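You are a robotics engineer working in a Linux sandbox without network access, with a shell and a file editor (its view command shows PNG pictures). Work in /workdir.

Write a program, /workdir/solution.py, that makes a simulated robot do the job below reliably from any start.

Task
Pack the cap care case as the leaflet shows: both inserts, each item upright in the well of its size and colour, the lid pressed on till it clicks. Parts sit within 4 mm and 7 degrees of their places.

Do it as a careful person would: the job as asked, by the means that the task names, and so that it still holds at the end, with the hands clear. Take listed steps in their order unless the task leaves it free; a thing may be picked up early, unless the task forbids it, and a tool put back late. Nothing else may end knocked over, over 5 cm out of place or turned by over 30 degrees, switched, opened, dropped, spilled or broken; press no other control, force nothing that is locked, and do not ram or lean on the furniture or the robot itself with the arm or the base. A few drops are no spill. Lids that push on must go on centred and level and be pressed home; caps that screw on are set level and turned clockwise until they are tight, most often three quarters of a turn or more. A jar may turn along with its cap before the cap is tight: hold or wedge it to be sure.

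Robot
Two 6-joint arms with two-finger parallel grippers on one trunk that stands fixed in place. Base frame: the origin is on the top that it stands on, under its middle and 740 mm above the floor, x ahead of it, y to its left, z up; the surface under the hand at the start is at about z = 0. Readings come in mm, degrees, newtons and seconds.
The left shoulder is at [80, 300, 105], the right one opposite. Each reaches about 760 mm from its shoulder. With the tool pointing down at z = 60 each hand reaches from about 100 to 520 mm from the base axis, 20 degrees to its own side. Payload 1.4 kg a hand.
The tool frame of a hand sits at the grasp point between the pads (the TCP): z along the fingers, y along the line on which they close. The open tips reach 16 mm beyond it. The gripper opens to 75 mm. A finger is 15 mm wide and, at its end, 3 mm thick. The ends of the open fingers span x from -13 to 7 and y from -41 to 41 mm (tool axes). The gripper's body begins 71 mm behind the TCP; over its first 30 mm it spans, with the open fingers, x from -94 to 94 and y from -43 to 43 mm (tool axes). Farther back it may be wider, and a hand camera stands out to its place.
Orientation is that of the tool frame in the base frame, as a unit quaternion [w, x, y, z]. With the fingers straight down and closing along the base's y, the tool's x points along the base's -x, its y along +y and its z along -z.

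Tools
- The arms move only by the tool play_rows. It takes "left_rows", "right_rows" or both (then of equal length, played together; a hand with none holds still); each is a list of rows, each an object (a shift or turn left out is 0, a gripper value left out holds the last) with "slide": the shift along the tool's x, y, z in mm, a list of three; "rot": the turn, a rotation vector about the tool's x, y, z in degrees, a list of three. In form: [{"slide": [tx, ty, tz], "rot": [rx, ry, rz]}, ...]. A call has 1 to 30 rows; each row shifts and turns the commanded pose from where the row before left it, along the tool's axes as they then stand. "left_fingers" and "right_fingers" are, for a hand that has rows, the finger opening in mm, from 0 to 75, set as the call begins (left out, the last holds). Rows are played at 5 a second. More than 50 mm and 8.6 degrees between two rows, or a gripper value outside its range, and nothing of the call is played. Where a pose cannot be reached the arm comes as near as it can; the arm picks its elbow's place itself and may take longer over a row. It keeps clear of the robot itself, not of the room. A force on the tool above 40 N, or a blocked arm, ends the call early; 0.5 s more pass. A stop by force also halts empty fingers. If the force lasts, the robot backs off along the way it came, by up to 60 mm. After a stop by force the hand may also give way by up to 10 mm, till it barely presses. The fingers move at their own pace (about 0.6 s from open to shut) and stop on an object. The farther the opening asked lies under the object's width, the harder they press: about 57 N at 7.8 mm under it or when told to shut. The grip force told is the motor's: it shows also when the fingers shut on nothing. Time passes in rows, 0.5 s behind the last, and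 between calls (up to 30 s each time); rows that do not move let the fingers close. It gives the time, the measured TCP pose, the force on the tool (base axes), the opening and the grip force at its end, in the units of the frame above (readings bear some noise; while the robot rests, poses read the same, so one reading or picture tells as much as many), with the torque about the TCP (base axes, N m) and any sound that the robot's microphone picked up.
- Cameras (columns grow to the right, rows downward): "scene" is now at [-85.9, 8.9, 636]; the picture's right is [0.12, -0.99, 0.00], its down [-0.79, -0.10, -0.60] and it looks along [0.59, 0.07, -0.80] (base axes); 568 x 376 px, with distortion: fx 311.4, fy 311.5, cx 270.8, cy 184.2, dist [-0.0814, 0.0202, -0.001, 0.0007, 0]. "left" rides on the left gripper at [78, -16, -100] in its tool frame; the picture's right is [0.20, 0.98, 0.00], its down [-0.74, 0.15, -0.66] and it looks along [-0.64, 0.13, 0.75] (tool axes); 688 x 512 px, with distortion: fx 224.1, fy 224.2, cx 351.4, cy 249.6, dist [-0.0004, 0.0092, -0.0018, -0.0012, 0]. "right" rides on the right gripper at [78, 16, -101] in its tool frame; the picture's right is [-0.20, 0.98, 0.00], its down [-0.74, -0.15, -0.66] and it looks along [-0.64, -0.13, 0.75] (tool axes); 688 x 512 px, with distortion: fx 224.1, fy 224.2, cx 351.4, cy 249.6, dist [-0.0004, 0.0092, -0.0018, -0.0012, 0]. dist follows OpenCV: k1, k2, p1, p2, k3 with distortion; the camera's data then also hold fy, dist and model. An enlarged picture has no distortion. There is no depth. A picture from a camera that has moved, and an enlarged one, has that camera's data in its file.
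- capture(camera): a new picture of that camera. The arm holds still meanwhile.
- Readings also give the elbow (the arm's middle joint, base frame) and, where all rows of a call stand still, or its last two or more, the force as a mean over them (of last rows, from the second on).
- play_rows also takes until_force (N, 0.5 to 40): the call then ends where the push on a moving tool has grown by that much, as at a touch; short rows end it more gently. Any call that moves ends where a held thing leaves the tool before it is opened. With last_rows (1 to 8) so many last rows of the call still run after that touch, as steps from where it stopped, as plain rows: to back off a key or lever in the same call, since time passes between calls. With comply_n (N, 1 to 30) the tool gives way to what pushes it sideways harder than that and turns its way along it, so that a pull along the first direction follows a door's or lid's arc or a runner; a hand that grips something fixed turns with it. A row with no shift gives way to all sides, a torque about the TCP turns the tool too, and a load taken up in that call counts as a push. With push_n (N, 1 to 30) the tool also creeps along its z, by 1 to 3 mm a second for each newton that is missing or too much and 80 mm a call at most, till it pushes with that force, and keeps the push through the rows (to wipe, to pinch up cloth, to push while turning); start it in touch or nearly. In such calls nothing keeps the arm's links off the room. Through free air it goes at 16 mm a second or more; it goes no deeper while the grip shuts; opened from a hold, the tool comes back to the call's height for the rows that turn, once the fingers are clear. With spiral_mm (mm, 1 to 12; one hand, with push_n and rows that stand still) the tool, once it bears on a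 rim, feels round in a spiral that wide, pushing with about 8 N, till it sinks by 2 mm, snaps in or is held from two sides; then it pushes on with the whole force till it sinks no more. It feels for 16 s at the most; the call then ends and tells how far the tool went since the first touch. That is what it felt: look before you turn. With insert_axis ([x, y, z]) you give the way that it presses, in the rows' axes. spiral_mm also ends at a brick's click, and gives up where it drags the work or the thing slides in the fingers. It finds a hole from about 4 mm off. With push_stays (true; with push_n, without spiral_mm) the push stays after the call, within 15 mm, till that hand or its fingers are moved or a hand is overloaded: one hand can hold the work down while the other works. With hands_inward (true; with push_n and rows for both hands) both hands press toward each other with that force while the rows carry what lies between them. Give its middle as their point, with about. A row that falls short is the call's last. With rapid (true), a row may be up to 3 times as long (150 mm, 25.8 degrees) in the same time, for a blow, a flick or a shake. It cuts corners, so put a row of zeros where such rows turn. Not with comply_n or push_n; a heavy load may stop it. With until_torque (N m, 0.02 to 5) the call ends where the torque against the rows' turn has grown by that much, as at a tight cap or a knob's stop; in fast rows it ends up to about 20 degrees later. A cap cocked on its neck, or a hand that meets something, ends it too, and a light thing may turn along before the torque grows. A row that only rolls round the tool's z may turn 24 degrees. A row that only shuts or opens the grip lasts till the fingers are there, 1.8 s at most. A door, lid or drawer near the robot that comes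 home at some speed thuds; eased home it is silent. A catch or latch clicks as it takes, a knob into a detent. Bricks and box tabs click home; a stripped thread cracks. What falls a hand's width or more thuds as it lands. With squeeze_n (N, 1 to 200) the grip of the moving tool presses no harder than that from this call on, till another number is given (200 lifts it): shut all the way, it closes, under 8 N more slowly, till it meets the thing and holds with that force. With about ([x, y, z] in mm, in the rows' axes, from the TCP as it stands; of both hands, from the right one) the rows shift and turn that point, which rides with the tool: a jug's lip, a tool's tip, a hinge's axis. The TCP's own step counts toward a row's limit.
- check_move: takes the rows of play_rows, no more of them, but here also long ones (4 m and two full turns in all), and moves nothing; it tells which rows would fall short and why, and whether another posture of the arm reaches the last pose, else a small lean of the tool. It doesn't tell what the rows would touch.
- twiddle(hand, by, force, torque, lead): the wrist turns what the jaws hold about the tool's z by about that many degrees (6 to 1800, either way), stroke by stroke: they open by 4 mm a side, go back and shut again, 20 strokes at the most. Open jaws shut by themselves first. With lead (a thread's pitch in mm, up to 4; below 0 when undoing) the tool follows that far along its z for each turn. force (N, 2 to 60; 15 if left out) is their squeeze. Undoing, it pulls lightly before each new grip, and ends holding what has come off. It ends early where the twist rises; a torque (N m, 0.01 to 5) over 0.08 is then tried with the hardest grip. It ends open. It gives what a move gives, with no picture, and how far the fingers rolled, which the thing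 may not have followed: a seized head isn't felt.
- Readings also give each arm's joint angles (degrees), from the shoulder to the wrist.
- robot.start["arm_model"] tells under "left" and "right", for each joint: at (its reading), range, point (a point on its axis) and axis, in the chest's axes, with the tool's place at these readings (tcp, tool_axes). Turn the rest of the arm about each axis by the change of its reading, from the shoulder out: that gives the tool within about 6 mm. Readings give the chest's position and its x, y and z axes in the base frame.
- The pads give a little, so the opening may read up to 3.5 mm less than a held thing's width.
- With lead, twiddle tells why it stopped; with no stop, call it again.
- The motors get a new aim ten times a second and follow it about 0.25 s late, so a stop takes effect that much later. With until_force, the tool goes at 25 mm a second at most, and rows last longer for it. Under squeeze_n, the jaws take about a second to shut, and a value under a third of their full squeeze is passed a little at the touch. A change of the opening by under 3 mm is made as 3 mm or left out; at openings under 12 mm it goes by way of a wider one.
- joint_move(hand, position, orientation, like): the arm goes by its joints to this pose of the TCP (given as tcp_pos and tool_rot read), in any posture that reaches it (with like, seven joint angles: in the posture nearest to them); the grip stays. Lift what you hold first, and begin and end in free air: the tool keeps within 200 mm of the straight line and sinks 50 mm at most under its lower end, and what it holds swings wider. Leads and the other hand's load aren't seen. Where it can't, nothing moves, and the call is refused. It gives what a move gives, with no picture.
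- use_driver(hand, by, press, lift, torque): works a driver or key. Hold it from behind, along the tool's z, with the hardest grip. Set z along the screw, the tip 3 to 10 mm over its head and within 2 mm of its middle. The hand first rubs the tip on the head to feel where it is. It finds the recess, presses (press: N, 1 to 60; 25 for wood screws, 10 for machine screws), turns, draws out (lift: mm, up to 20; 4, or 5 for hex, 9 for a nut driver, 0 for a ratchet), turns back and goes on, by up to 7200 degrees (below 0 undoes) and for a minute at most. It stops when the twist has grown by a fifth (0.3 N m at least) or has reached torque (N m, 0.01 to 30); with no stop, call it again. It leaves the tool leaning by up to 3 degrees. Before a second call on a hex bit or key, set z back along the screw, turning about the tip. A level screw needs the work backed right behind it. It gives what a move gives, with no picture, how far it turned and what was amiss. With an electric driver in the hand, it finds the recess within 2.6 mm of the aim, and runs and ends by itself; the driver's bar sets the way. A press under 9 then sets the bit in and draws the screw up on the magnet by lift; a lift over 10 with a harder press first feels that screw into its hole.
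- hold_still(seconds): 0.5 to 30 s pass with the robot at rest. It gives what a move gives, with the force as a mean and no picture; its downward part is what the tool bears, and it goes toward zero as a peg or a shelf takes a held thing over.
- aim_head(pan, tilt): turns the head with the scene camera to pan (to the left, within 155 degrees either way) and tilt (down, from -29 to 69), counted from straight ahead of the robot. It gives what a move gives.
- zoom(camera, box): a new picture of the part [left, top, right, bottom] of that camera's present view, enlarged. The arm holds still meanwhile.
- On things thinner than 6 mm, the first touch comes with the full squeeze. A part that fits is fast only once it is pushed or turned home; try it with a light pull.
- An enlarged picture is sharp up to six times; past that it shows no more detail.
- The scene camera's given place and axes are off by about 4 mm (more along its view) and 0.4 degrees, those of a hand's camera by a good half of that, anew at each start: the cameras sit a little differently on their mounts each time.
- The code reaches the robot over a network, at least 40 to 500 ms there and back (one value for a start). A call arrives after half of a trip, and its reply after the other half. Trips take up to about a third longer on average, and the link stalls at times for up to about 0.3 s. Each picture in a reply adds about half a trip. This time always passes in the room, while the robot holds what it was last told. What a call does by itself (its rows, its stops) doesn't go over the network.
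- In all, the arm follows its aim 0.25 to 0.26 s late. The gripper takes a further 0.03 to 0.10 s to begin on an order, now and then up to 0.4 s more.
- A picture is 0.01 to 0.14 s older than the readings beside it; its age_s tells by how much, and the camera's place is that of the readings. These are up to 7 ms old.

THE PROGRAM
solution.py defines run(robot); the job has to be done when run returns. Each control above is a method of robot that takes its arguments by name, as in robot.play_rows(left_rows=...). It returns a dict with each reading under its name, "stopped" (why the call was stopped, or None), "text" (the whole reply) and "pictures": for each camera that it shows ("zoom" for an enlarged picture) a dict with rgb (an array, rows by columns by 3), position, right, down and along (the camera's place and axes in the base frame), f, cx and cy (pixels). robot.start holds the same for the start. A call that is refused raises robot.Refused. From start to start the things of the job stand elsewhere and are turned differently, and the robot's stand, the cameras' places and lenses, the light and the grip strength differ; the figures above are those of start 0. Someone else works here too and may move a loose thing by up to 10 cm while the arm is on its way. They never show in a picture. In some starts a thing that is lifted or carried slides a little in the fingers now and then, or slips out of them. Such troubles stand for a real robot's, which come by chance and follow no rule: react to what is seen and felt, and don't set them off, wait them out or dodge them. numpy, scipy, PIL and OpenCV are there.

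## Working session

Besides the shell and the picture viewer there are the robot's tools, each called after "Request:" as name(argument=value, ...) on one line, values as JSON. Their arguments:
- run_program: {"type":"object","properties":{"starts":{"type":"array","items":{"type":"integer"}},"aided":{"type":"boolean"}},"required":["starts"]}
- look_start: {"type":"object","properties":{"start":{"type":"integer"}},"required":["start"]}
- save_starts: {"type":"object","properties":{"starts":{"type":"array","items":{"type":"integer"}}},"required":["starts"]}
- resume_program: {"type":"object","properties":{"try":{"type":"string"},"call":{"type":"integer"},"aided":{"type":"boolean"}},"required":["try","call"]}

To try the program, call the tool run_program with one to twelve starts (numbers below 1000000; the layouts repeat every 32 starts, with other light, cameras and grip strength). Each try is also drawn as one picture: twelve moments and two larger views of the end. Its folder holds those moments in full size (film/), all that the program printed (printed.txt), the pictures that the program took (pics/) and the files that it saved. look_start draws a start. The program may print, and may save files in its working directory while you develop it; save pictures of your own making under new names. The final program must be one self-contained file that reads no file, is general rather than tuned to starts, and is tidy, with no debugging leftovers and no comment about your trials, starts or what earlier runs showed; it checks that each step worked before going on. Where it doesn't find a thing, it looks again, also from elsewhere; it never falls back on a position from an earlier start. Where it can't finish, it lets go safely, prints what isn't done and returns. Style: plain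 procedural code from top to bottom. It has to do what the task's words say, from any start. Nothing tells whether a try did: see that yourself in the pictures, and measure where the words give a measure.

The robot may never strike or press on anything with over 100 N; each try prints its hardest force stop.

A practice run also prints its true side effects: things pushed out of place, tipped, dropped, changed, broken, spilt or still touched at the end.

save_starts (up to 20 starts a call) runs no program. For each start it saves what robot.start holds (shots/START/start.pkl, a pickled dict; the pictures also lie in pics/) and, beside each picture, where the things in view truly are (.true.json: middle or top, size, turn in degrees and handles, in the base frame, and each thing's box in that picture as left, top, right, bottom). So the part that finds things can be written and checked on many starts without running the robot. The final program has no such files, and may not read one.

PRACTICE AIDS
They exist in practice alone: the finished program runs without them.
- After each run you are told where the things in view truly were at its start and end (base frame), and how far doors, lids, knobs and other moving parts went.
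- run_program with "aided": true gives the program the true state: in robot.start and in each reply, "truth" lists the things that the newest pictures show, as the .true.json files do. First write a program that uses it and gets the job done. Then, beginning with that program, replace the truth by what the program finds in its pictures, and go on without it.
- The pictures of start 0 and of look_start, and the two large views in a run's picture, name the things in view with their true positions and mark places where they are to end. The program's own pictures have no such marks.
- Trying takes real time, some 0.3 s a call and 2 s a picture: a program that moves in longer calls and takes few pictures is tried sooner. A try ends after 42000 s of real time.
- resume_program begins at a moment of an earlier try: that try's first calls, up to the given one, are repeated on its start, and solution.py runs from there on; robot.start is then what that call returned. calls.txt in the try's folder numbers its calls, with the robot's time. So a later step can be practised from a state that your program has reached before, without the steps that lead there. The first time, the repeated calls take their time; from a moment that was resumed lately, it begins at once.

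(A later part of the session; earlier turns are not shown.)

```bash
cd /workdir && cat src/40_vision.py src/45_belief.py
```

```text
# ---------------------------------------------------------------- matching a thing to a picture

GRAZING = 0.12  # a face seen flatter than this cosine mirrors what lies behind it

def pixels(view, points):
    """Where points, given in the camera's axes, appear in the picture."""
    depth = np.maximum(points[..., 2], 1.0)
    x, y = np.clip(points[..., 0] / depth, -2.5, 2.5), np.clip(points[..., 1] / depth, -2.5, 2.5)
    if 'dist' in view:
        k1, k2, p1, p2 = view['dist'][:4]
        r2 = x * x + y * y
        swell = 1 + k1 * r2 + k2 * r2 * r2
        x, y = x * swell + 2 * p1 * x * y + p2 * (r2 + 2 * x * x), y * swell + p1 * (r2 + 2 * y * y) + 2 * p2 * x * y
    return np.stack([view['cx'] + view['f'] * x, view['cy'] + view.get('fy', view['f']) * y], -1)


def probe(image, places):
    """The image's values at places between its pixels."""
    count = places.size // 2
    flat = np.zeros((count // 256 + 1, 256, 2), np.float32)
    flat.reshape(-1, 2)[:count] = places.reshape(-1, 2)
    values = cv2.remap(image, flat, None, cv2.INTER_LINEAR).reshape((-1,) + image.shape[2:])
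    return values[:count].reshape(places.shape[:-1] + image.shape[2:])


def blurred(view, blur):
    """The picture's tones (log of the colour, balanced on the table's wood), smoothed by so many pixels."""
    if blur not in view['tones']:
        view['tones'][blur] = np.log(cv2.GaussianBlur(view['image'], (0, 0), blur) + 20)
    return view['tones'][blur]


def hidden(points, eye, solids, shrink=0.4):
    """Whether the line of sight to each point passes through one of the solids."""
    out = np.zeros(len(points), bool)
    for planes in solids:
        start = points @ planes[:, :3].T - planes[:, 3] + shrink
        slope = (eye - points) @ planes[:, :3].T
        cross = -start / np.where(np.abs(slope) < 1e-9, 1e-9, slope)
        enter = np.where(slope <= -1e-9, cross, 0).max(1, initial=0)
        leave = np.where(slope > -1e-9, cross, 1).min(1, initial=1)
        out |= enter < leave
    return out


def features(view, shape, seen, blockers):
    """The edge points and colour spots of a shape that show when its pose in the camera's axes is seen."""
    back = inverse(seen)
    eye, table = back[:3, 3], shape['edges']
    core, along, across, face, other, contrast = (table[:, i:i + 3] for i in range(0, 18, 3))
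    sight = unit(eye - core)
    first, second = (face * sight).sum(1), (other * sight).sum(1)
    outline = (first > GRAZING) != (second > GRAZING)
    sideways = unit(np.cross(along, sight))
    sideways *= np.sign((sideways * across).sum(1))[:, None]
    across = np.where(outline[:, None], sideways, across)
    flat = (face * other).sum(1) > 0.9
    weight = np.where(outline, 1.0, table[:, 19]) * (np.maximum(first, second) > np.where(flat, 0.25, GRAZING))
    rows = [np.c_[core + across * table[:, 18:19], along, across, contrast, weight, outline]]
    for radius, heights in shape['flanks']:
        swing = np.degrees(np.arccos(min(1.0, radius / max(norm(eye[:2]), 1e-6))))
        for sign in (-1, 1):
            normal = spin(2, sign * swing) @ unit(eye * [1, 1, 0])
            rest = np.tile([*UP, *normal, 0, 0, 0, 1, 1], (len(heights), 1))
            rows.append(np.c_[radius * normal + heights[:, None] * UP, rest])
    edges = np.vstack(rows)
    edges = edges[edges[:, 12] > 0]
    spots = shape['spots']
    spots = spots[(unit(eye - spots[:, :3]) * spots[:, 3:6]).sum(1) > 0.3]
    solids = [moved_planes(back, planes) for planes in blockers]
    found, total = [], 0
    for table in (edges, spots):
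        table = table[~hidden(table[:, :3], eye, shape['solids'][shape['clear']:], shape['shrink'])]
        total = total or max(len(table), 1)
        points = carry(seen, table[:, :3])
        free = (probe(view['free'], pixels(view, points)) > 0.99) & (points[:, 2] > 20)
        found.append(table[free & ~hidden(table[:, :3], eye, solids, -0.5)])
    edges, spots = found
    places = pixels(view, carry(seen, edges[:, :3]))
    run = pixels(view, carry(seen, edges[:, :3] + 0.1 * edges[:, 3:6])) - places
    normals = unit(run[:, ::-1] * [1, -1])
    away = pixels(view, carry(seen, edges[:, :3] + 0.1 * edges[:, 6:9])) - places
    normals *= np.sign((normals * away).sum(1))[:, None]
    return dict(points=edges[:, :3], across=edges[:, 6:9], contrast=edges[:, 9:12], weight=edges[:, 12],
                outline=edges[:, 13], places=places, normals=normals, spots=spots, seen=seen, share=len(edges) / total)


def likeness(tones, colour, upward=1.0):
    """From 0 to 1: how well tones fit a colour on a face that looks upward by so much, allowing for shade and gloss."""
    wanted = tone(colour, np.asarray(upward)[..., None])
    gap = tones - wanted
    light = gap.mean(-1)
    gap = gap - light[..., None]
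    hue = wanted - wanted.mean(-1, keepdims=True)
    strength = norm(hue)
    fade = (gap * unit(hue)).sum(-1)
    off = np.maximum((gap * gap).sum(-1) - fade ** 2, 0)
    miss = (off / (0.085 + 0.1 * strength) ** 2 + (fade / (0.11 + 0.28 * strength)) ** 2
            + (light / (0.4 + 0.12 * (upward < 0.5))) ** 2)
    return np.exp(-0.5 * miss)


def strength_of(change, contrast):
    """How strongly a change of tone looks like the edge: along its contrast where that is known."""
    return np.where(norm(contrast) > 0, (change * contrast).sum(-1), norm(change))


def match(view, marks, poses, blur):
    """A smooth score for each of many poses."""
    tones = blurred(view, blur)
    pick = slice(None, None, 1 + len(marks['points']) // 160)
    places = pixels(view, carry(poses, marks['points'][pick]))
    step = 1.2 * blur * marks['normals'][pick]
    change = strength_of(probe(tones, places + step) - probe(tones, places - step), marks['contrast'][pick])
    weight = marks['weight'][pick] * (probe(view['free'], places) > 0.99)
    score = (change / (np.abs(change) + 0.15) * weight).sum(1) / marks['weight'][pick].sum()
    return score + (0.15 if view['camera'] in HANDS else 0.5) * colour_fit(view, marks, poses, blur)


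def colour_fit(view, marks, poses, blur):
    spots = marks['spots'][::1 + len(marks['spots']) // 80]
    if not len(spots):
        return 0.5
    upward = spots[:, 3:6] @ (view['pose'] @ marks['seen'])[2, :3]
    tones = probe(blurred(view, min(blur, 1.4)), pixels(view, carry(poses, spots[:, :3])))
    return (likeness(tones, spots[:, 6:], upward).sum(-1) + 0.5) / (len(spots) + 1)


def find_edges(view, marks, reach):
    """For each edge point: how far along its normal the picture's edge lies, and how sure that is."""
    offsets = np.arange(-reach - 1.0, reach + 1.01, 0.5)
    line = marks['places'][:, None] + offsets[:, None] * marks['normals'][:, None]
    side = marks['normals'][:, None, ::-1] * [1, -1]
    profile = sum(probe(view['smooth'], line + k * side) for k in (-1, 0, 1)) / 3
    change = (profile[:, 2:] - profile[:, :-2]) / (profile.mean(1, keepdims=True) + 20)
    strength = strength_of(change, marks['contrast'][:, None])
    offsets = offsets[1:-1]
    peak = (strength[:, 1:-1] >= strength[:, :-2]) & (strength[:, 1:-1] > strength[:, 2:])
    best = np.argmax(strength[:, 1:-1] * peak * np.exp(-(offsets[1:-1] / reach) ** 2), 1) + 1
    rows = np.arange(len(best))
    before, top, after = strength[rows, best - 1], strength[rows, best], strength[rows, best + 1]
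    good = peak[rows, best - 1] & (top > 0.012)
    shift = offsets[best] + good * 0.25 * (before - after) / np.minimum(before - 2 * top + after, -1e-9)
    return shift, good * top ** 2 / (top ** 2 + 0.035 ** 2)


def slopes(view, marks, seen):
    """How each edge point moves along its normal with a step of the pose, or as the outline swells."""
    shifted = np.concatenate([carry(seen @ nudge(0.01 * np.eye(6)), marks['points']),
                              carry(seen, marks['points'] + 0.01 * marks['across'] * marks['outline'][:, None])[None]])
    return ((pixels(view, shifted) - marks['places']) * marks['normals']).sum(-1).T / 0.01


def scout(view, marks, root, doubt, random):
    """The pose that matches best in a narrowing random search; root spans the steps that are in doubt, by so many pixels."""
    steps, width = np.zeros((1, 6)), 1.2
    while doubt * width > 1.0:
        count = 900 if len(steps) == 1 and doubt > 5 else 240
        steps = np.vstack([steps, steps[np.arange(count) % len(steps)] + width * random.normal(size=(count, 6))])
        blur = 2.8 if doubt * width > 8 else 1.4 if doubt * width > 2.5 else 0.8
        score = match(view, marks, marks['seen'] @ nudge(steps @ root.T), blur) - 0.002 * (steps ** 2).sum(1)
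        steps, width = steps[np.argsort(-score)[:5]], width * 0.45
    return marks['seen'] @ nudge(root @ steps[0])


def settle(view, shape, guess, spread, seen, blockers, reaches):
    """Draw a pose onto the picture's edges, which are sought within ever fewer pixels; the outline may swell a little."""
    prior = np.zeros((7, 7))
    prior[:6, :6] = np.linalg.inv(spread)
    prior[6, 6] = 1 / (0.08 + 0.2 * seen[2, 3] / view['f']) ** 2
    for reach in reaches:
        marks = features(view, shape, seen, blockers)
        if len(marks['points']) < 12:
            return None
        shift, sure = find_edges(view, marks, reach)
        slope = slopes(view, marks, seen)
        so_far, step = np.append(step_of(inverse(guess) @ seen), 0), np.zeros(7)
        for tight in (reach, reach / 2, reach / 2.5, reach / 2.5):
            miss = shift - slope @ step
            weight = sure * marks['weight'] / (1 + (miss / tight) ** 2) ** 2
            weight = weight / (0.4 ** 2 * (1 + weight.sum() / 40))
            information = slope.T @ (slope * weight[:, None])
            step = np.linalg.solve(information + prior, slope.T @ (weight * shift) - prior @ so_far)
        evidence, start = slope.T @ (weight * shift), seen
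        seen = seen @ nudge(step[:6])
    swell = information[:6, 6] / (information[6, 6] + prior[6, 6])
    met = sure * np.exp(-0.5 * (miss / (0.7 + 0.15 * view['f'] / seen[2, 3])) ** 2)
    spans = [np.linalg.det(marks['normals'].T @ (marks['normals'] * (marks['weight'] * part)[:, None])) for part in (met, 1)]
    support = np.sqrt(max(spans[0], 0) / (spans[1] + 1))
    return dict(seen=seen, start=start, information=information[:6, :6] - np.outer(swell, information[6, :6]),
                evidence=evidence[:6] - swell * evidence[6], support=support, share=marks['share'],
                quality=support * float(colour_fit(view, marks, seen, 0.8)) ** 0.5,
                merit=support - 0.002 * (so_far + step)[:6] @ prior[:6, :6] @ (so_far + step)[:6])


def locate(view, shape, guess, spread, blockers, rounds):
    """Fit a thing's pose in the camera's axes, from a guess whose steps have the covariance spread; the best of some rounds.

    Gives the pose, the information matrix of the picture alone and a quality from 0 to 1, or None.
    """
    random, fits = np.random.default_rng(0), []
    marks = features(view, shape, guess, blockers)
    if len(marks['points']) < 12:
        return None
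    root = np.linalg.cholesky(spread)
    doubt = np.percentile(norm(slopes(view, marks, guess)[:, :6] @ root), 80)
    for count in range(min(rounds, 1 + int(doubt))):
        reaches = (12.0, 8.0) * (count % 2) + (4.0, 3.0, 2.0, 2.0)
        fits.append(settle(view, shape, guess, spread, scout(view, marks, root, doubt, random), blockers, reaches))
    return max(filter(None, fits), key=lambda fit: fit['merit'], default=None)


# ---------------------------------------------------------------- where everything is
#
# One Kalman filter holds the errors of the cameras' seats, of the arms' readings and of each thing's pose.
# An arm has: offsets of six joints, sag of four, the seat of its base, play at the tool, the seat of its camera.

PLAY = np.array([0.9, 0.9, 0.7, 0.18, 0.18, 0.18])
ARM_DOUBT = np.r_[1.5, 2, 2, 2.5, 2.5, 2.5, 0.15, 0.15, 0.5, 0.5, 4, 4, 3, 0.3, 0.3, 0.5, PLAY, 1.5, 1.5, 2, 0.2, 0.2, 0.2]
SCENE_DOUBT = np.array([3, 3, 5, 0.35, 0.35, 0.35])
HEAD, HEAD_CAMERA = np.array([-160.0, 0.0, 694.0]), pose([91, 0, 25], [[0, 0, 1], [-1, 0, 0], [0, -1, 0]])
SIZES = {'scene': 6, 'left': 28, 'right': 28, **{name: 6 for name in SHAPES}}
SLOTS = {name: slice(end - SIZES[name], end) for name, end in zip(SIZES, itertools.accumulate(SIZES.values()))}
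STATES = sum(SIZES.values())


def picture_pose(picture):
    axes = np.array([picture['right'], picture['down'], picture['along']], float).T
    return pose(picture['position'], Rotation.from_matrix(axes).as_matrix())


def new_job(robot):
    """All that the program keeps: readings, commands, and what it believes about the table."""
    start = robot.start
    doubt = np.r_[SCENE_DOUBT, ARM_DOUBT, ARM_DOUBT, np.zeros(6 * len(SHAPES))]
    job = SimpleNamespace(robot=robot, reply=start, lenses=start['pictures'], gains={},
                          aims={}, joints={}, mounts={}, openings={},
                          errors=np.zeros(STATES), cov=np.diag(doubt ** 2), frames={}, parents={}, walls=[], bare=None,
                          last_seen={}, alarms=[], mishaps=[], packed=[], clicked=False, park=PARK)
    for hand in HANDS:
        job.aims[hand] = tool_read(start, hand)
        job.joints[hand] = joints_of(hand, job.aims[hand])
        job.mounts[hand] = inverse(job.aims[hand]) @ picture_pose(start['pictures'][hand])
        job.openings[hand] = start[hand + '_opening']
    return job


def base_seat(hand, errors):
    return pose(arm_base(hand)) @ nudge(errors[..., 10:16]) @ pose(-arm_base(hand))


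def true_links(job, hand, joints, errors=None):
    """Where the links and the tool truly are when the joints read so."""
    errors = job.errors[SLOTS[hand]] if errors is None else errors
    bent = joints + errors[..., :6]
    bent[..., 1:5] += errors[..., 6:10] * gravity(hand, joints)
    seat = base_seat(hand, errors)
    frames = [seat @ frame for frame in links(hand, bent)]
    return frames[:-1] + [frames[-1] @ nudge(errors[..., 16:22])]


def true_tool(job, hand):
    return true_links(job, hand, job.joints[hand])[-1]


def joints_for(job, hand, tools):
    """What the joints have to read for the tool truly to stand at these poses."""
    errors = job.errors[SLOTS[hand]]
    bent = joints_of(hand, inverse(base_seat(hand, errors)) @ tools @ inverse(nudge(errors[16:22])))
    joints = bent - errors[:6]
    joints[..., 1:5] -= errors[6:10] * gravity(hand, joints)
    return joints


def whereabouts(job, name):
    """The pose of a thing or of a hand's camera, and how it steps in its own axes with each error."""
    if name is None:
        return np.eye(4), np.zeros((6, STATES))
    errors = job.errors[SLOTS[name]]
    if name in HANDS:
        trials = errors + 0.01 * np.eye(29, 28, -1)
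        frames = true_links(job, name, job.joints[name], trials)[-1] @ job.mounts[name] @ nudge(trials[:, 22:])
        slope = np.zeros((6, STATES))
        slope[:, SLOTS[name]] = step_of(inverse(frames[0]) @ frames[1:]).T / 0.01
        return frames[0], slope
    parent, slope = whereabouts(job, job.parents[name])
    frame = job.frames[name] @ nudge(errors)
    slope = adjoint(inverse(frame)) @ slope
    slope[:, SLOTS[name]] += np.eye(6)
    return parent @ frame, slope


def where(job, name):
    if name is None:
        return np.eye(4)
    if name in HANDS:
        return true_tool(job, name) @ job.mounts[name] @ nudge(job.errors[SLOTS[name]][22:])
    return where(job, job.parents[name]) @ job.frames[name] @ nudge(job.errors[SLOTS[name]])


def camera_of(job, view):
    if view['camera'] in HANDS:
        return whereabouts(job, view['camera'])
    slope = np.zeros((6, STATES))
    slope[:, SLOTS['scene']] = np.eye(6)
    return view['pose'] @ nudge(job.errors[SLOTS['scene']]), slope


def sighting(job, view, name):
    """A thing's expected pose in the camera's axes, and how that steps with each error."""
    (camera, camera_slope), (frame, slope) = camera_of(job, view), whereabouts(job, name)
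    seen = inverse(camera) @ frame
    return seen, slope - adjoint(inverse(seen)) @ camera_slope


def doubt_of(frame, shift, turn, height=0.15, lean=0.05):
    """The covariance, in a thing's own axes, of shifts and turns on the table and of small ones off it."""
    both = np.kron(np.eye(2), frame[:3, :3])
    return both.T @ np.diag([shift, shift, height, lean, lean, turn]) ** 2 @ both


def believe(job, name, frame, spread, parent=None):
    """Start afresh on a thing: its pose in the base frame, how doubtful that is, and what it rides on."""
    slot = SLOTS[name]
    job.frames[name], job.parents[name] = inverse(where(job, parent)) @ frame, parent
    job.errors[slot] = job.cov[slot, :] = job.cov[:, slot] = 0
    job.cov[slot, slot] = spread


def hand_over(job, name, parent):
    """Let a thing ride on another parent from now on; all that is known of it stays."""
    (frame, slope), (base, base_slope) = whereabouts(job, name), whereabouts(job, parent)
    local, change = inverse(base) @ frame, np.eye(STATES)
    change[SLOTS[name]] = slope - adjoint(inverse(local)) @ base_slope
    job.cov = change @ job.cov @ change.T
    job.frames[name], job.parents[name], job.errors[SLOTS[name]] = local, parent, 0


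def loosen(job, name, spread):
    """Add to the doubt about a thing's pose, or about the play of an arm."""
    slot = np.arange(STATES)[SLOTS[name]][16 * (name in HANDS):][:6]
    job.cov[np.ix_(slot, slot)] += spread


def insist(job, slope, miss, doubt):
    """Take into the filter that some measures, which step so with the errors, are greater by so much."""
    gain = job.cov @ slope.T @ np.linalg.inv(slope @ job.cov @ slope.T + np.diag(np.square(doubt)))
    job.errors = job.errors + gain @ miss
    job.cov = job.cov - gain @ slope @ job.cov


def turn_round(job, name):
    """Give a thing's own axes half a turn; all that is known of it stays."""
    slot, half = SLOTS[name], standing(0, 0, 180)
    signs = np.ones(STATES)
    signs[slot] = (-1, -1, 1, -1, -1, 1)
    job.frames[name] = job.frames[name] @ half
    job.errors, job.cov = job.errors * signs, job.cov * np.outer(signs, signs)


def note_joints(job, hand, tool):
    """Take a new reading; the farther the arm went, the less of its play is still known."""
    joints = joints_of(hand, tool)
    keep = np.exp(-np.abs(joints - job.joints[hand]).sum() / 6)
    play = np.arange(STATES)[SLOTS[hand]][16:22]
    job.joints[hand] = joints
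    job.errors[play] *= keep
    job.cov[play, :] *= keep
    job.cov[:, play] *= keep
    job.cov[play, play] += (1 - keep ** 2) * PLAY ** 2


def arm_solids(job, hand, lens=True):
    frames = true_links(job, hand, job.joints[hand])
    parts = hand_solids(job.openings[hand]) + lens * [box_planes((64, -34, -126), (102, 34, -88))]
    return [moved_planes(frames[link], box) for link, box in LINK_BOXES] + [moved_planes(frames[-1], part) for part in parts]


def blockers_of(job, view, name, seen):
    """The solids, in the camera's axes, that may hide a part of a thing seen so."""
    back = inverse(camera_of(job, view)[0])
    if 'robot' not in view:
        view['robot'] = [moved_planes(back, planes) for planes in view['arms']]
    solids = list(view['robot'])
    middle = carry(seen, [SHAPES[name]['middle']])[0]
    for other in job.frames:
        if other == name or other == 'case lid':
            continue
        frame, shape = back @ where(job, other), SHAPES[other]
        centre = carry(frame, [shape['middle']])[0]
        nearest = middle * np.clip(centre @ middle / (middle @ middle), 0, 1)
        if norm(centre - nearest) < shape['extent'] + SHAPES[name]['extent']:
            solids += [moved_planes(frame, planes) for planes in shape['solids']]
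    return solids


def shape_now(job, name):
    """A thing's shape as it is now: the eraser is squashed to the opening of the fingers that hold it."""
    if name != 'suede eraser' or job.parents[name] not in HANDS:
        return SHAPES[name]
    a, b, colour, form = ITEMS[name][3:]
    half = job.openings[job.parents[name]] / 2 + 0.15
    return stacked(item_shape(*((min(half, a), b) if half < a + 3 else (a, min(half, b))), colour, form))


def measure(job, view, name, loose=0.0, rounds=1):
    """Fit a thing to a picture near where it is expected; loose is the covariance of a chance displacement."""
    guess, slope = sighting(job, view, name)
    spread = slope @ job.cov @ slope.T + loose + np.diag([0.3, 0.3, 0.3, 0.1, 0.1, 0.1]) ** 2
    return locate(view, shape_now(job, name), guess, spread, blockers_of(job, view, name, guess), rounds)


def learn(job, view, name, fit, loose, culprit):
    """Take a fit into the filter. Where it contradicts the filter, the culprit is taken to have been displaced."""
    turn = np.degrees(0.15 / SHAPES[name]['extent'])
    floor = np.linalg.inv(np.eye(6) + fit['information'] @ np.diag([0.12, 0.12, 0.12, turn, turn, turn]) ** 2)
    information, evidence = floor @ fit['information'], floor @ fit['evidence']
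    guess, slope = sighting(job, view, name)
    gap = step_of(inverse(guess) @ fit['seen'])
    surprise = gap @ np.linalg.solve(np.eye(6) + information @ slope @ job.cov @ slope.T, information @ gap)
    if surprise > 22:
        loosen(job, culprit, loose)
    before = job.errors.copy()
    for _ in range(2):
        guess, slope = sighting(job, view, name)
        gain = job.cov @ slope.T @ np.linalg.inv(np.eye(6) + information @ slope @ job.cov @ slope.T)
        miss = step_of(inverse(guess) @ fit['start']) + slope @ (job.errors - before)
        job.errors = before + gain @ (evidence + information @ miss)
    job.cov -= gain @ information @ slope @ job.cov
    job.cov = (job.cov + job.cov.T) / 2


def table_grid(step, centre=None, radius=None):
    """Points on the table within the robot's reach, or round a centre."""
    low, high = ((-50, -900), (740, 900)) if centre is None else (centre[:2] - radius, centre[:2] + radius)
    x, y = np.meshgrid(np.arange(low[0], high[0], step), np.arange(low[1], high[1], step), indexing='ij')
    return np.stack([x, y, 0 * x], -1)


def solids_of(job, names):
    return [moved_planes(where(job, name), planes) for name in names for planes in SHAPES[name]['solids']]


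def shown(job, view, points):
    """Where points of the base frame appear in a view, and whether they lie within it."""
    local = carry(inverse(camera_of(job, view)[0]), points)
    places = pixels(view, local)
    return places, (probe(view['free'], places) > 0.99) & (local[..., 2] > 20)


def bare_points(job, view, points):
    """Which of these points of the table a view shows with nothing known in the way, and where."""
    places, inside = shown(job, view, points)
    solids = view['arms'] + job.walls + solids_of(job, job.frames)
    if 'care case' in job.frames:
        solids.append(moved_planes(where(job, 'care case'), box_planes((-153, -98, 0), (153, 98, 18))))
    inside[inside] = ~hidden(points[inside] + UP, camera_of(job, view)[0][:3, 3], solids, -4)
    return places, inside


def wood_gains(job, view):
    """The factors, pixel by pixel, that bring the table's wood to its standard colour; the last ones where none shows."""
    points = table_grid(11).reshape(-1, 3)
    points = points[(points[:, 0] > 0) & (np.abs(points[:, 1]) < 830)]
    places, bare = bare_points(job, view, points)
    tones = np.log(probe(view['rgb'], places[bare]) + 5.0)
    warmth = tones[:, 0] - tones[:, 2]
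    wood = (warmth > 0.25) & (warmth < 1.2) & (np.abs(tones[:, 0] - tones[:, 1] - 0.38 * warmth) < 0.15)
    if wood.sum() < 40:
        return job.gains.get(view['camera'], 1.0)
    wood &= np.abs(warmth - np.percentile(warmth[wood], 70)) < 0.15
    usual = np.median(tones[wood], 0)
    job.gains[view['camera']] = np.array(COLOURS['wood']) / (np.exp(usual) - 5)
    rows, columns = view['rgb'].shape[:2]
    cells = np.stack(np.meshgrid(np.linspace(0, columns, 16), np.linspace(0, rows, 12)), -1)
    reach = 55 * view['f'] / norm(points[bare][wood] - view['pose'][:3, 3])
    weights = np.exp(-0.5 * (norm(cells[:, :, None] - places[bare][wood]) / reach) ** 2)
    shade = weights @ np.clip((tones[wood] - usual).mean(1), -0.7, 0.4) / (weights.sum(-1) + 1)
    return job.gains[view['camera']] * cv2.resize(np.exp(-0.8 * shade), (columns, rows))[..., None]


def view_of(job, camera, picture):
    """A picture made ready for matching."""
    view = {key: picture[key] for key in ('f', 'fy', 'cx', 'cy', 'dist', 'rgb') if key in picture}
    view.update(camera=camera, pose=picture_pose(picture), tones={})
    if camera in HANDS:
        note_joints(job, camera, view['pose'] @ inverse(job.mounts[camera]))
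    view['free'] = np.pad(np.ones(np.subtract(picture['rgb'].shape[:2], 6), np.float32), 3)
    view['arms'] = arm_solids(job, 'left', camera != 'left') + arm_solids(job, 'right', camera != 'right') + STAND
    view['image'] = (picture['rgb'] * wood_gains(job, view)).astype(np.float32)
    view['smooth'] = cv2.GaussianBlur(view['image'], (0, 0), 0.7)
    return view


def look_all(job, camera):
    return view_of(job, camera, job.robot.capture(camera=camera)['pictures'][camera])


def enlarge(job, camera, place, power):
    """A view of the camera's picture round a place in it, enlarged so many times."""
    size = np.array(job.lenses[camera]['rgb'].shape[1::-1], float)
    half = size / 2 / np.clip(power, 1.02, 6)
    middle = np.clip(place, half, size - half)
    reply = job.robot.zoom(camera=camera, box=[*(middle - half).tolist(), *(middle + half).tolist()])
    return view_of(job, camera, reply['pictures']['zoom'])


def look(job, camera, point, radius):
    """A view that shows so many mm round a point; the head turns to it."""
    lens = job.lenses[camera]
    if camera in HANDS:
        frame = where(job, camera)
    else:
        toward = point - HEAD
        pan = np.degrees(np.arctan2(toward[1], toward[0]))
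        tilt = min(68.0, np.degrees(np.arctan2(-toward[2], norm(toward[:2]))) + 2)
        job.robot.aim_head(pan=float(pan), tilt=float(tilt))
        frame = pose(HEAD, spin(2, pan) @ spin(1, tilt)) @ HEAD_CAMERA
    local = carry(inverse(frame), [point])[0]
    return enlarge(job, camera, pixels(lens, local), len(lens['rgb']) / 2 * local[2] / (lens['f'] * radius))
```

```bash
cd /workdir && cat src/50_find.py src/55_clear.py src/60_move.py
```

```text
# ---------------------------------------------------------------- finding things

PENS = [name for name in ITEMS if ITEMS[name][6] == 'pen']
LARGE = ['care case', 'case lid', 'grey insert', 'green insert', 'leaflet']
SMALL = sorted(ITEMS, key=lambda name: name == 'black fabric pen')
NEEDED = SMALL + LARGE[:4]
IN_RACK = lifted(np.eye(4), 4.0)
SURE, CERTAIN = 0.52, 0.7


def tones_at(job, view, points, blur=1.4):
    """The tones that a view shows at points of the base frame, and whether they lie in it."""
    places, inside = shown(job, view, points)
    return probe(blurred(view, blur), places), inside


def taken(job, name, points, margin=5):
    """Whether points of the table lie under some other thing."""
    out = np.zeros(len(points), bool)
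    for other in set(job.frames) - {name, 'pen rack'}:
        shape, frame = SHAPES[other], where(job, other)
        local = np.abs(carry(inverse(frame), points) - shape['middle'])
        out |= (local < np.array([shape['a'], shape['b'] or shape['a'], shape['height'] / 2 + 8]) + margin).all(1)
    return out


def colour_score(job, view, name, poses, step):
    """How well a view shows a thing's colours at each of these poses, and other colours round its top."""
    shape = SHAPES[name]
    height, a, b, colour = shape['patch']
    spots = shape['spots'][::1 + len(shape['spots']) // 45]
    tones, inside = tones_at(job, view, carry(poses, spots[:, :3]))
    eye = carry(inverse(poses), [camera_of(job, view)[0][:3, 3]])
    facing = inside & ((unit(eye - spots[:, :3]) * spots[:, 3:6]).sum(-1) > 0.3)
    score = (likeness(tones, spots[:, 6:], spots[:, 5]) * facing).sum(1) / (facing.sum(1) + 2)
    for grow, sign in ((-1, 0.5), (1.5, -0.7)):
        points = contour(a + grow * step, b and b + grow * step, (a + b) / 5)[0] + height * UP
        tones, inside = tones_at(job, view, carry(poses, points))
        score += sign * (likeness(tones, COLOURS[colour]) * inside).sum(1) / (inside.sum(1) + 2)
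    return score


def prospects(job, view, name, rest, centre, radius):
    """The likeliest poses, with their scores, of a thing that rests so: one for each blob of its colour."""
    shape = SHAPES[name]
    height, a, b, colour = shape['patch']
    size, level = min(a, b or a), (height + rest[2, 3]) * UP
    step = float(np.clip(size / 5, 3, 7))
    grid = table_grid(step, centre, radius)
    tones, inside = tones_at(job, view, grid + level)
    like = likeness(tones, COLOURS[colour]) * inside
    blob = cv2.GaussianBlur(like, (0, 0), 0.45 * size / step) - 0.7 * cv2.GaussianBlur(like, (0, 0), 1.6 * max(a, b) / step)
    cells = grid.reshape(-1, 3)[np.argsort(-blob.ravel())[:min(4000, (blob > 0.05).sum())]]
    solids = view['arms'] + job.walls + solids_of(job, set(job.frames) - {name, 'case lid'})
    cells = cells[~hidden(cells + level, camera_of(job, view)[0][:3, 3], solids, 3) & ~taken(job, name, cells)]
    yaws = np.arange(-12, 13, 4) if name == 'leaflet' else np.arange(0, shape['period'] or 1, np.clip(500 / max(a, b), 6, 20))
    found = []
    while len(cells) and len(found) < (3 if name in BAYS else 10):
        distance = norm(cells - cells[0])
        near = cells[distance < 5.5 * step]
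        poses = (standing(near[:, :1], near[:, 1:2], yaws) @ rest).reshape(-1, 4, 4)
        score = colour_score(job, view, name, poses, step)
        found.append((score.max(), poses[np.argmax(score)], view, rest))
        cells = cells[distance >= max(5.5 * step, size)]
    return found


def rests_of(name):
    """The ways in which a thing may rest with its middle over the origin: upright first, then on its sides."""
    shape = SHAPES[name]
    sides = [(spin(1, 90), shape['a'])] * (name in ITEMS) + [(spin(0, 90), shape['b'])] * (name in ITEMS and shape['b'] > 0)
    return [np.eye(4)] + [pose(half * UP, turn) @ pose(-shape['middle']) for turn, half in sides]


def rummage(job, view, name):
    """The likeliest poses, with their scores, of a thing that may have fallen: on the table, or askew on something."""
    shape, camera = SHAPES[name], camera_of(job, view)[0]
    rows, columns = view['rgb'].shape[:2]
    sight = camera[:3, :3] @ [columns / 2 - view['cx'], rows / 2 - view['cy'], view['f']]
    pixel = -camera[2, 3] / sight[2]
    back, centre = inverse(camera), camera[:3, 3] + pixel * sight
    cells = table_grid(4 * pixel, centre, 250).reshape(-1, 3)
    cells = cells[shown(job, view, cells)[1]]
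    raised = taken(job, name, cells, 5 + shape['a'] * (name not in ITEMS))
    found = []
    for rest, level in itertools.product(rests_of(name), (0, CASE_FLOOR + INSERT_TOP)):
        places = cells[raised if level else ~taken(job, name, cells, 0)] + level * UP
        period = shape['period'] if lean_of(rest) < 45 else 360
        for yaw in np.arange(0, period or 1, np.clip(500 / shape['extent'], 6, 15)) if len(places) else ():
            turned = standing(0, 0, yaw) @ rest
            marks = features(view, shape, back @ pose(centre + level * UP) @ turned, ())
            if len(marks['points']) >= 12:
                score = match(view, marks, back @ pose(places) @ turned, 2.0)
                found.append((score.max(), pose(places[np.argmax(score)]) @ turned, view, None if level else rest))
    found.sort(key=lambda option: -option[0])
    return [option for option in found if option[3] is not None][:20] + [option for option in found if option[3] is None][:10]


def try_pose(job, view, name, guess, rest):
    """A sighting of a thing near a guess, as (quality, pose, rest); without a rest it may lie anyhow."""
    shape, camera = SHAPES[name], camera_of(job, view)[0]
    turn = 4 if shape['extent'] > 60 else 10 * bool(shape['period'] or lean_of(guess) > 45)
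    believe(job, name, guess, doubt_of(guess, 2 + shape['extent'] / 25, turn, *((6, 10) if rest is None else ())))
    fit = measure(job, view, name)
    del job.frames[name], job.parents[name]
    if not fit:
        return 0.0, guess, rest
    frame = camera @ fit['seen']
    if rest is not None:
        foot = frame @ inverse(rest)
        sight = foot[:3, 3] - camera[:3, 3]
        x, y, _ = foot[:3, 3] - sight * foot[2, 3] / min(sight[2], -1)
        frame = standing(x, y, yaw_of(foot)) @ rest
    return fit['quality'] * min(1, 0.4 + fit['share']) - 0.06 * (rest is None), frame, rest


def find(job, views, name, centre=None, radius=None):
    """The sightings of a thing that stands upright, best first."""
    rest, found = IN_RACK if name in PENS else np.eye(4), []
    options = [option for view in views for option in prospects(job, view, name, rest, centre, radius)]
    for _, frame, view, _ in sorted(options, key=lambda option: -option[0])[:8]:
        found += [try_pose(job, view, name, frame @ standing(0, 0, turn), rest) for turn in (0, 180)[:1 + (name in BAYS)]]
        if max(sight[0] for sight in found) > CERTAIN:
            break
    return sorted(found, key=lambda sight: -sight[0])


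def adopt(job, camera, name, sights, least):
    """Believe the best of a camera's sightings if it is good enough; the camera looks closely at doubtful ones."""
    shape, places, closer = SHAPES[name], [], []
    sights = sorted(sights, key=lambda sight: -sight[0])
    if name in ITEMS and least < CERTAIN and sights and sights[0][0] < CERTAIN:
        for quality, frame, rest in sights:
            middle = carry(frame, [shape['middle']])[0]
            if quality > 0.3 and len(places) < 3 and all(norm(middle - place) > 25 for place in places):
                places.append(middle)
                view = look(job, camera, middle, shape['extent'] + 45)
                near = [sight for sight in sights if norm(carry(sight[1], [shape['middle']])[0] - middle) < 25][:6]
                again = max([try_pose(job, view, name, *sight[1:]) for sight in near], key=lambda sight: sight[0])
                closer.append(again if again[0] else (quality, frame, rest))
    quality, frame, rest = max(closer or sights, key=lambda sight: sight[0], default=(0, None, None))
    if quality > least:
        believe(job, name, frame, doubt_of(frame, 5, 3, *((6, 5) if rest is None else ())))


def wood_map(job, views, grid):
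    """For points of the table: above zero where the views show wood, below where they show something else."""
    points = grid.reshape(-1, 3)
    score, count = np.zeros(len(points)), np.zeros(len(points))
    for view in views:
        places, bare = bare_points(job, view, points)
        tones = probe(blurred(view, 1.4), places[bare])
        warmth = tones[:, 0] - tones[:, 2]
        score[bare] += np.clip(np.minimum(warmth - 0.39, 0.17 - np.abs(tones[:, 0] - tones[:, 1] - 0.38 * warmth)) / 0.08, -1, 1)
        count[bare] += 1
    return (score / np.maximum(count, 1)).reshape(grid.shape[:-1])


def find_walls(job, views):
    """The walls stand where the table's wood ends, ahead and to either side."""
    job.walls, grid = [], table_grid(5, np.zeros(3), 1000)[200:]
    score, xs, ys = wood_map(job, views, grid), grid[:, 0, 0], grid[0, :, 1]
    score[taken(job, None, grid.reshape(-1, 3), -5).reshape(score.shape)] = 1
    across = score[xs < 600].sum(0)
    right, left = ys[::-1][np.argmax(np.cumsum(across[::-1]))], ys[np.argmax(np.cumsum(across))]
    back = xs[np.argmax(np.cumsum(score[:, (ys > right) & (ys < left)].sum(1)))]
    for name in set(job.frames) - {'leaflet', 'pen rack'}:
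        x, y, _ = carry(where(job, name), body_balls(name)[:, :3]).T
        back, right, left = max(back, x.max() + 6), min(right, y.min() - 6), max(left, y.max() + 6)
    job.walls = [box_planes((back, -1500, -50), (1500, 1500, 1000)), box_planes((-500, -1500, -50), (1500, right, 1000)),
                 box_planes((-500, left, -50), (1500, 1500, 1000))]


def label_side(job, view):
    """A view's vote on whether the case's label is at the side taken for its front; the better it shows a side, the louder."""
    frame, eye = where(job, 'care case'), camera_of(job, view)[0][:3, 3]
    side = -np.sign(carry(inverse(frame), [eye])[0, 1])
    xs = np.r_[np.linspace(-48, 48, 25), np.linspace(-140, -70, 12), np.linspace(70, 140, 12)]
    points = carry(frame, [(x, -side * 99.5, z) for z in (6, 9, 12) for x in xs])
    places, inside = shown(job, view, points)
    inside &= ~hidden(points, eye, solids_of(job, job.frames) + view['arms'], 0)
    light, label = probe(blurred(view, 0.8), places)[:, 0], np.abs(np.tile(xs, 3)) < 60
    if min((inside & label).sum(), (inside & ~label).sum()) < 20:
        return 0.0
    along, up = unit(places[24] - places[0]), places[2 * len(xs) + 12] - places[12]
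    contrast = np.percentile(light[inside & label], 75) - np.percentile(light[inside & ~label], 75)
    return side * (along[0] * up[1] - along[1] * up[0]) ** 2 * np.clip(contrast - 0.25, -0.25, 0.25)


def observe(job, view, names, least=0.5):
    """Refine what is believed of these things from a view; gives those that it confirmed."""
    confirmed = []
    for name in names:
        fit = measure(job, view, name) if in_sight(job, view, name) else None
        if fit and fit['quality'] > least and fit['share'] > 0.3:
            learn(job, view, name, fit, doubt_of(where(job, name), 2, 2), name)
            confirmed.append(name)
    return confirmed


def in_sight(job, view, name):
    return name in job.frames and shown(job, view, carry(where(job, name), [SHAPES[name]['middle']]))[1][0]


# ---------------------------------------------------------------- keeping clear

PARK = np.array([0.0, -35, 80, 20, 90, 0])
ASIDE = np.array([0.0, 15, 40, 80, 90, 0])
CRUISE = np.array([0.0, -10, 80, 78, 90, 0])
WIDE_BERTH = 22.0


def other_hand(hand):
    return 'left' if hand == 'right' else 'right'


def parked(job, hand):
    return norm(tool_of(hand, job.joints[hand])[:3, 3] - tool_of(hand, job.park)[:3, 3]) < 45


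def bounded(planes):
    """A solid with the middle and the half sizes of a box round it."""
    centre = np.linalg.lstsq(planes[:, :3], planes[:, 3], rcond=None)[0]
    reach = planes[:, 3] - planes[:, :3] @ centre
    return planes, centre, np.minimum(0.5 * reach @ np.abs(planes[:, :3]), 1.75 * reach.max())


def obstacles(job, hand, without=(), now=False):
    """All that a hand has to keep clear of, with the other arm parked or as it stands now."""
    other = other_hand(hand)
    frames = links(other, job.joints[other] if now else job.park)
    solids = [moved_planes(frames[link], box) for link, box in LINK_BOXES]
    solids += STAND + [MAST] + job.walls + solids_of(job, set(job.frames) - set(without))
    return [bounded(planes) for planes in solids]


def gaps_of(points, radii, solids, enough=40.0):
    """For each set of balls: the narrowest gap between them and the solids, up to what is enough."""
    flat, sizes = points.reshape(-1, 3), np.broadcast_to(radii, points.shape[:-1]).ravel()
    gaps = np.full(len(flat), enough)
    if len(flat):
        low, high = flat.min(0) - sizes.max() - enough, flat.max(0) + sizes.max() + enough
        for planes, centre, half in solids:
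            if (centre + half > low).all() and (centre - half < high).all():
                near = np.flatnonzero(flat[:, 2] - sizes < centre[2] + half[2] + enough)
                for axis in (1, 0):
                    near = near[np.abs(flat[near, axis] - centre[axis]) - sizes[near] < half[axis] + enough]
                gaps[near] = np.minimum(gaps[near], (planes[:, :3] @ flat[near].T - planes[:, 3:]).max(0) - sizes[near])
    return gaps.reshape(points.shape[:-1]).min(-1)


def body_gap(job, hand, joints, balls):
    """The gap between the balls that ride with a tool and the rods round each arm's foot and upper arm that the robot keeps it off."""
    frames, other, gaps = links(hand, joints), other_hand(hand), []
    rods = [(pose(arm_base(arm)), (0, -73, -78), (0, 73, -78), 47) for arm in HANDS]
    rods += [(upper, (0, 0, 0), (0, 0, UPPER_ARM), 46) for upper in (frames[1], links(other, job.park)[1])]
    for frame, low, high, radius in rods:
        local = carry(inverse(frame) @ frames[-1], balls[:, :3])
        gaps.append((norm(local - np.clip(local, low, high)) - 0.6 * balls[:, 3]).min(-1) - radius)
    return np.min(gaps, 0)


def clearance(job, hand, joints, balls, solids):
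    """The narrowest gap round an arm, and round the balls that ride with its tool, for many sets of joint angles."""
    frames = true_links(job, hand, joints)
    groups = [(frames[-1], balls)] + list(zip(frames, LINK_BALLS))
    points = np.concatenate([carry(frame, group[:, :3]) for frame, group in groups], -2)
    radii = np.concatenate([group[:, 3] for _, group in groups])
    return np.min([gaps_of(points, radii, solids), (points[..., 2] - radii).min(-1), body_gap(job, hand, joints, balls)], 0)


def body_balls(name):
    """A thing's outside as balls in its own axes."""
    shape = SHAPES[name]
    if name in ITEMS:
        ring = contour(shape['a'], shape['b'], 8)[0]
        points = np.vstack([ring + z * UP for z in np.linspace(0, shape['height'], 7)] + [np.zeros((1, 3))])
        return np.c_[points, np.zeros(len(points))]
    a, b, top = (72, 92, INSERT_TOP) if name in BAYS else (154, 99, LID_TOP)
    points = [contour(a, b, 9)[0] + z * UP for z in np.linspace(0, top, 2 + int(top / 30))]
    points.append([(x, y, z) for x in (-a, a) for y in (-b, b) for z in (0, top)])
    points.append([(x, y, 0 if name in BAYS else top - 2) for x in np.arange(12 - a, a, 12) for y in np.arange(12 - b, b, 12)][::1 if name in BAYS else 5])
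    points = np.vstack(points)
    return np.c_[points, np.zeros(len(points))]


def loaded_balls(hand, opening, name, grip):
    """The hand and a thing that it holds with the tool posed so in the thing's axes; a leaning grip may creep straight."""
    body, lean = body_balls(name), np.degrees(np.arcsin(grip[2, 1]))
    straight = pose(grip[:3, 3]) @ nudge(np.r_[0, 0, 0, lean * unit(np.cross(UP, grip[:3, 1]))]) @ pose(rot=grip[:3, :3])
    bodies = [np.c_[carry(inverse(way), body[:, :3]), body[:, 3]] for way in (grip, straight)[:1 + (abs(lean) > 4)]]
    return np.vstack([hand_balls(hand, opening), *bodies])


def workable(hand, joints):
    """Degrees to spare in the joints; none where the wrist would come back over the arm's base."""
    wrist = carry(inverse(links(hand, joints)[0]) @ links(hand, joints)[4], np.zeros((1, 3)))[..., 0, 0]
    return np.minimum(slack(joints), wrist - 50)


def route(job, hand, start, goal, balls, solids):
    """Joint angles to pass on a free way from start to goal, the goal included; None if none is found."""
    random = np.random.default_rng([len(job.packed), len(job.mishaps)])
    ends = np.array([start, goal])
    marks = np.array([[0, 0, 0], [84, 0, -107], [-95, 0, -70], [0, 60, 0]])
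    end_gaps, end_places = clearance(job, hand, ends, balls, solids), tool_of(hand, ends)[:, :3, 3]

    def passable(joints, berth):
        away = norm(tool_of(hand, joints)[:, None, :3, 3] - end_places)
        wanted = np.minimum(berth, (np.minimum(end_gaps, 0.8 * end_gaps) - 0.5 + berth / 120 * away).min(1))
        return (clearance(job, hand, joints, balls, solids) >= wanted) & (workable(hand, joints) > min(2, workable(hand, ends).min() - 1))

    for berth, count in ((WIDE_BERTH, 30), (WIDE_BERTH / 2, 120), (WIDE_BERTH / 4, 300)):
        nodes = [ends]
        for end in ends:
            tool = tool_of(hand, end)
            nodes.append(joints_of(hand, pose(np.outer((20, 40, 70, 100), UP)) @ tool))
            nodes.append(joints_of(hand, tool @ pose(np.outer((-25, -50, -90), UP))))
            high = np.r_[end[0], CRUISE[1:5], end[5]]
            nodes.append(np.linspace(end, high, 5)[1:])
            toward = end + (high - end) * random.uniform(0, 1, (count, 1)) ** 2
            nodes.append(toward + random.normal(size=(count, 6)) * [14, 14, 16, 22, 14, 25] * random.uniform(0.1, 1.2, (count, 1)))
        between = np.linspace(start, goal, count)
        between[:, 1:5] += (CRUISE + random.normal(size=(count, 6)) * 14 - between)[:, 1:5] * random.uniform(0.3, 1.2, (count, 1))
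        nodes = np.vstack(nodes + [between])
        nodes = nodes[(np.arange(len(nodes)) < 2) | passable(nodes, berth)]
        places = carry(tool_of(hand, nodes), marks)
        lengths = np.maximum(norm(places[:, None] - places).max(-1), 2.5 * np.abs(nodes[:, None] - nodes).max(-1))
        costs, tried = lengths + 40, set()
        while len(tried) < 5 * count:
            before = dijkstra(costs, indices=0, return_predecessors=True)[1]
            if before[1] < 0:
                break
            way = [1]
            while way[0]:
                way.insert(0, before[way[0]])
            for i, j in zip(way, way[1:]):
                if (i, j) not in tried:
                    tried.add((i, j))
                    line = np.linspace(nodes[i], nodes[j], int(lengths[i, j] / max(berth / 2, 7)) + 3)[1:-1]
                    if not (passable(line[::4], berth).all() and passable(line, berth).all()):
                        costs[i, j] = costs[j, i] = 0
                        costs[:, [i, j]] += 20 * (costs[:, [i, j]] > 0)
                        break
            else:
                return nodes[way[1:]]
    return None


# ---------------------------------------------------------------- moving


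def take_reply(job, reply):
    job.reply = reply
    job.clicked |= any(sound in str(reply.get('heard')) for sound in ('snap', 'click'))
    for hand in HANDS:
        note_joints(job, hand, tool_read(reply, hand))
        job.openings[hand] = reply[hand + '_opening']


def play(job, hand, aims, **options):
    """Command the tool through these poses; false if the robot stopped on the way or fell short.

    job.aims keeps the commanded axes, in which rows count, and the place that the tool has truly got to.
    """
    if 'fingers' in options:
        options[hand + '_fingers'] = float(np.clip(options.pop('fingers'), 0, 75))
    for first in range(0, len(aims), 30):
        rows, last = [], job.aims[hand]
        for aim in aims[first:first + 30]:
            step = step_of(inverse(last) @ aim).round(1)
            rows.append(dict(slide=step[:3].tolist(), rot=step[3:].tolist()))
            last = last @ nudge(step)
        try:
            take_reply(job, job.robot.play_rows(**{hand + '_rows': rows}, **options))
        except job.robot.Refused:
            return False
        miss = step_of(inverse(last) @ tool_read(job.reply, hand))
        job.aims[hand] = last @ nudge(np.r_[miss[:3], miss[3:] * (0.2 if norm(miss[3:]) < 3 else 1)])
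        if job.reply['stopped'] or norm(miss[:3]) > 25 or norm(miss[3:]) > 10:
            return False
    return True


def glide(job, hand, tools, pace, **options):
    """Take the tool in straight lines through these true poses, or as near as it reaches, by so many mm a row."""
    aims, read = [job.aims[hand]], tool_of(hand, job.joints[hand])
    for goal in tool_of(hand, np.clip(joints_for(job, hand, np.reshape(tools, (-1, 4, 4))), LOW, HIGH)):
        step = step_of(inverse(read) @ goal)
        count = int(max(norm(step[:3]) / pace, norm(step[3:]) / 4)) + 1
        aims += list(aims[-1] @ nudge(np.outer(np.arange(1, count + 1) / count, step)))
        read = goal
    return play(job, hand, aims[1:], **options)


def follow(job, hand, waypoints, **options):
    """Go by the joints through these joint angles, slowing down at each."""
    aims, last = [], joints_of(hand, job.aims[hand])
    for joints in waypoints:
        count = len(joint_line(hand, last, joints)) + 2
        shares = np.cumsum(np.r_[0.35, 0.7, np.ones(max(count - 3, 0)), 0.7, 0.25])
        aims += list(tool_of(hand, last + np.outer(shares / shares[-1], joints - last)))
        last = joints
    return play(job, hand, aims, **options)


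def held_balls(job, hand, opening):
    for name in job.frames:
        if job.parents[name] == hand:
            return loaded_balls(hand, opening, name, inverse(where(job, name)) @ true_tool(job, hand)), [name]
    return hand_balls(hand, opening), []


def travel(job, hand, goal, berth=0.0, **options):
    """Take an arm along a free way to these joint angles, with the other one parked.

    With a berth, it stops short of them where the gap round it falls under that.
    """
    if goal is not job.park and not park(job, other_hand(hand)):
        return False
    balls, held = held_balls(job, hand, max(job.openings[hand], options.get('fingers', 0)))
    solids, goal = obstacles(job, hand, held, now=True), np.clip(goal, LOW, HIGH)
    way = route(job, hand, job.joints[hand], goal, balls, solids)
    if way is not None and berth:
        line = np.concatenate([np.linspace(a, b, 41)[1:] for a, b in zip([job.joints[hand], *way], way)])
        away = norm(tool_of(hand, line)[:, :3, 3] - tool_of(hand, goal)[:3, 3])
        last = np.flatnonzero((clearance(job, hand, line, balls, solids) > berth) | (away > 90)).max(initial=0)
        way = [*way[:last // 40], line[last]]
    return way is not None and follow(job, hand, way, **options)


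def park(job, *hands):
    return all([parked(job, hand) or travel(job, hand, job.park) for hand in hands])
```

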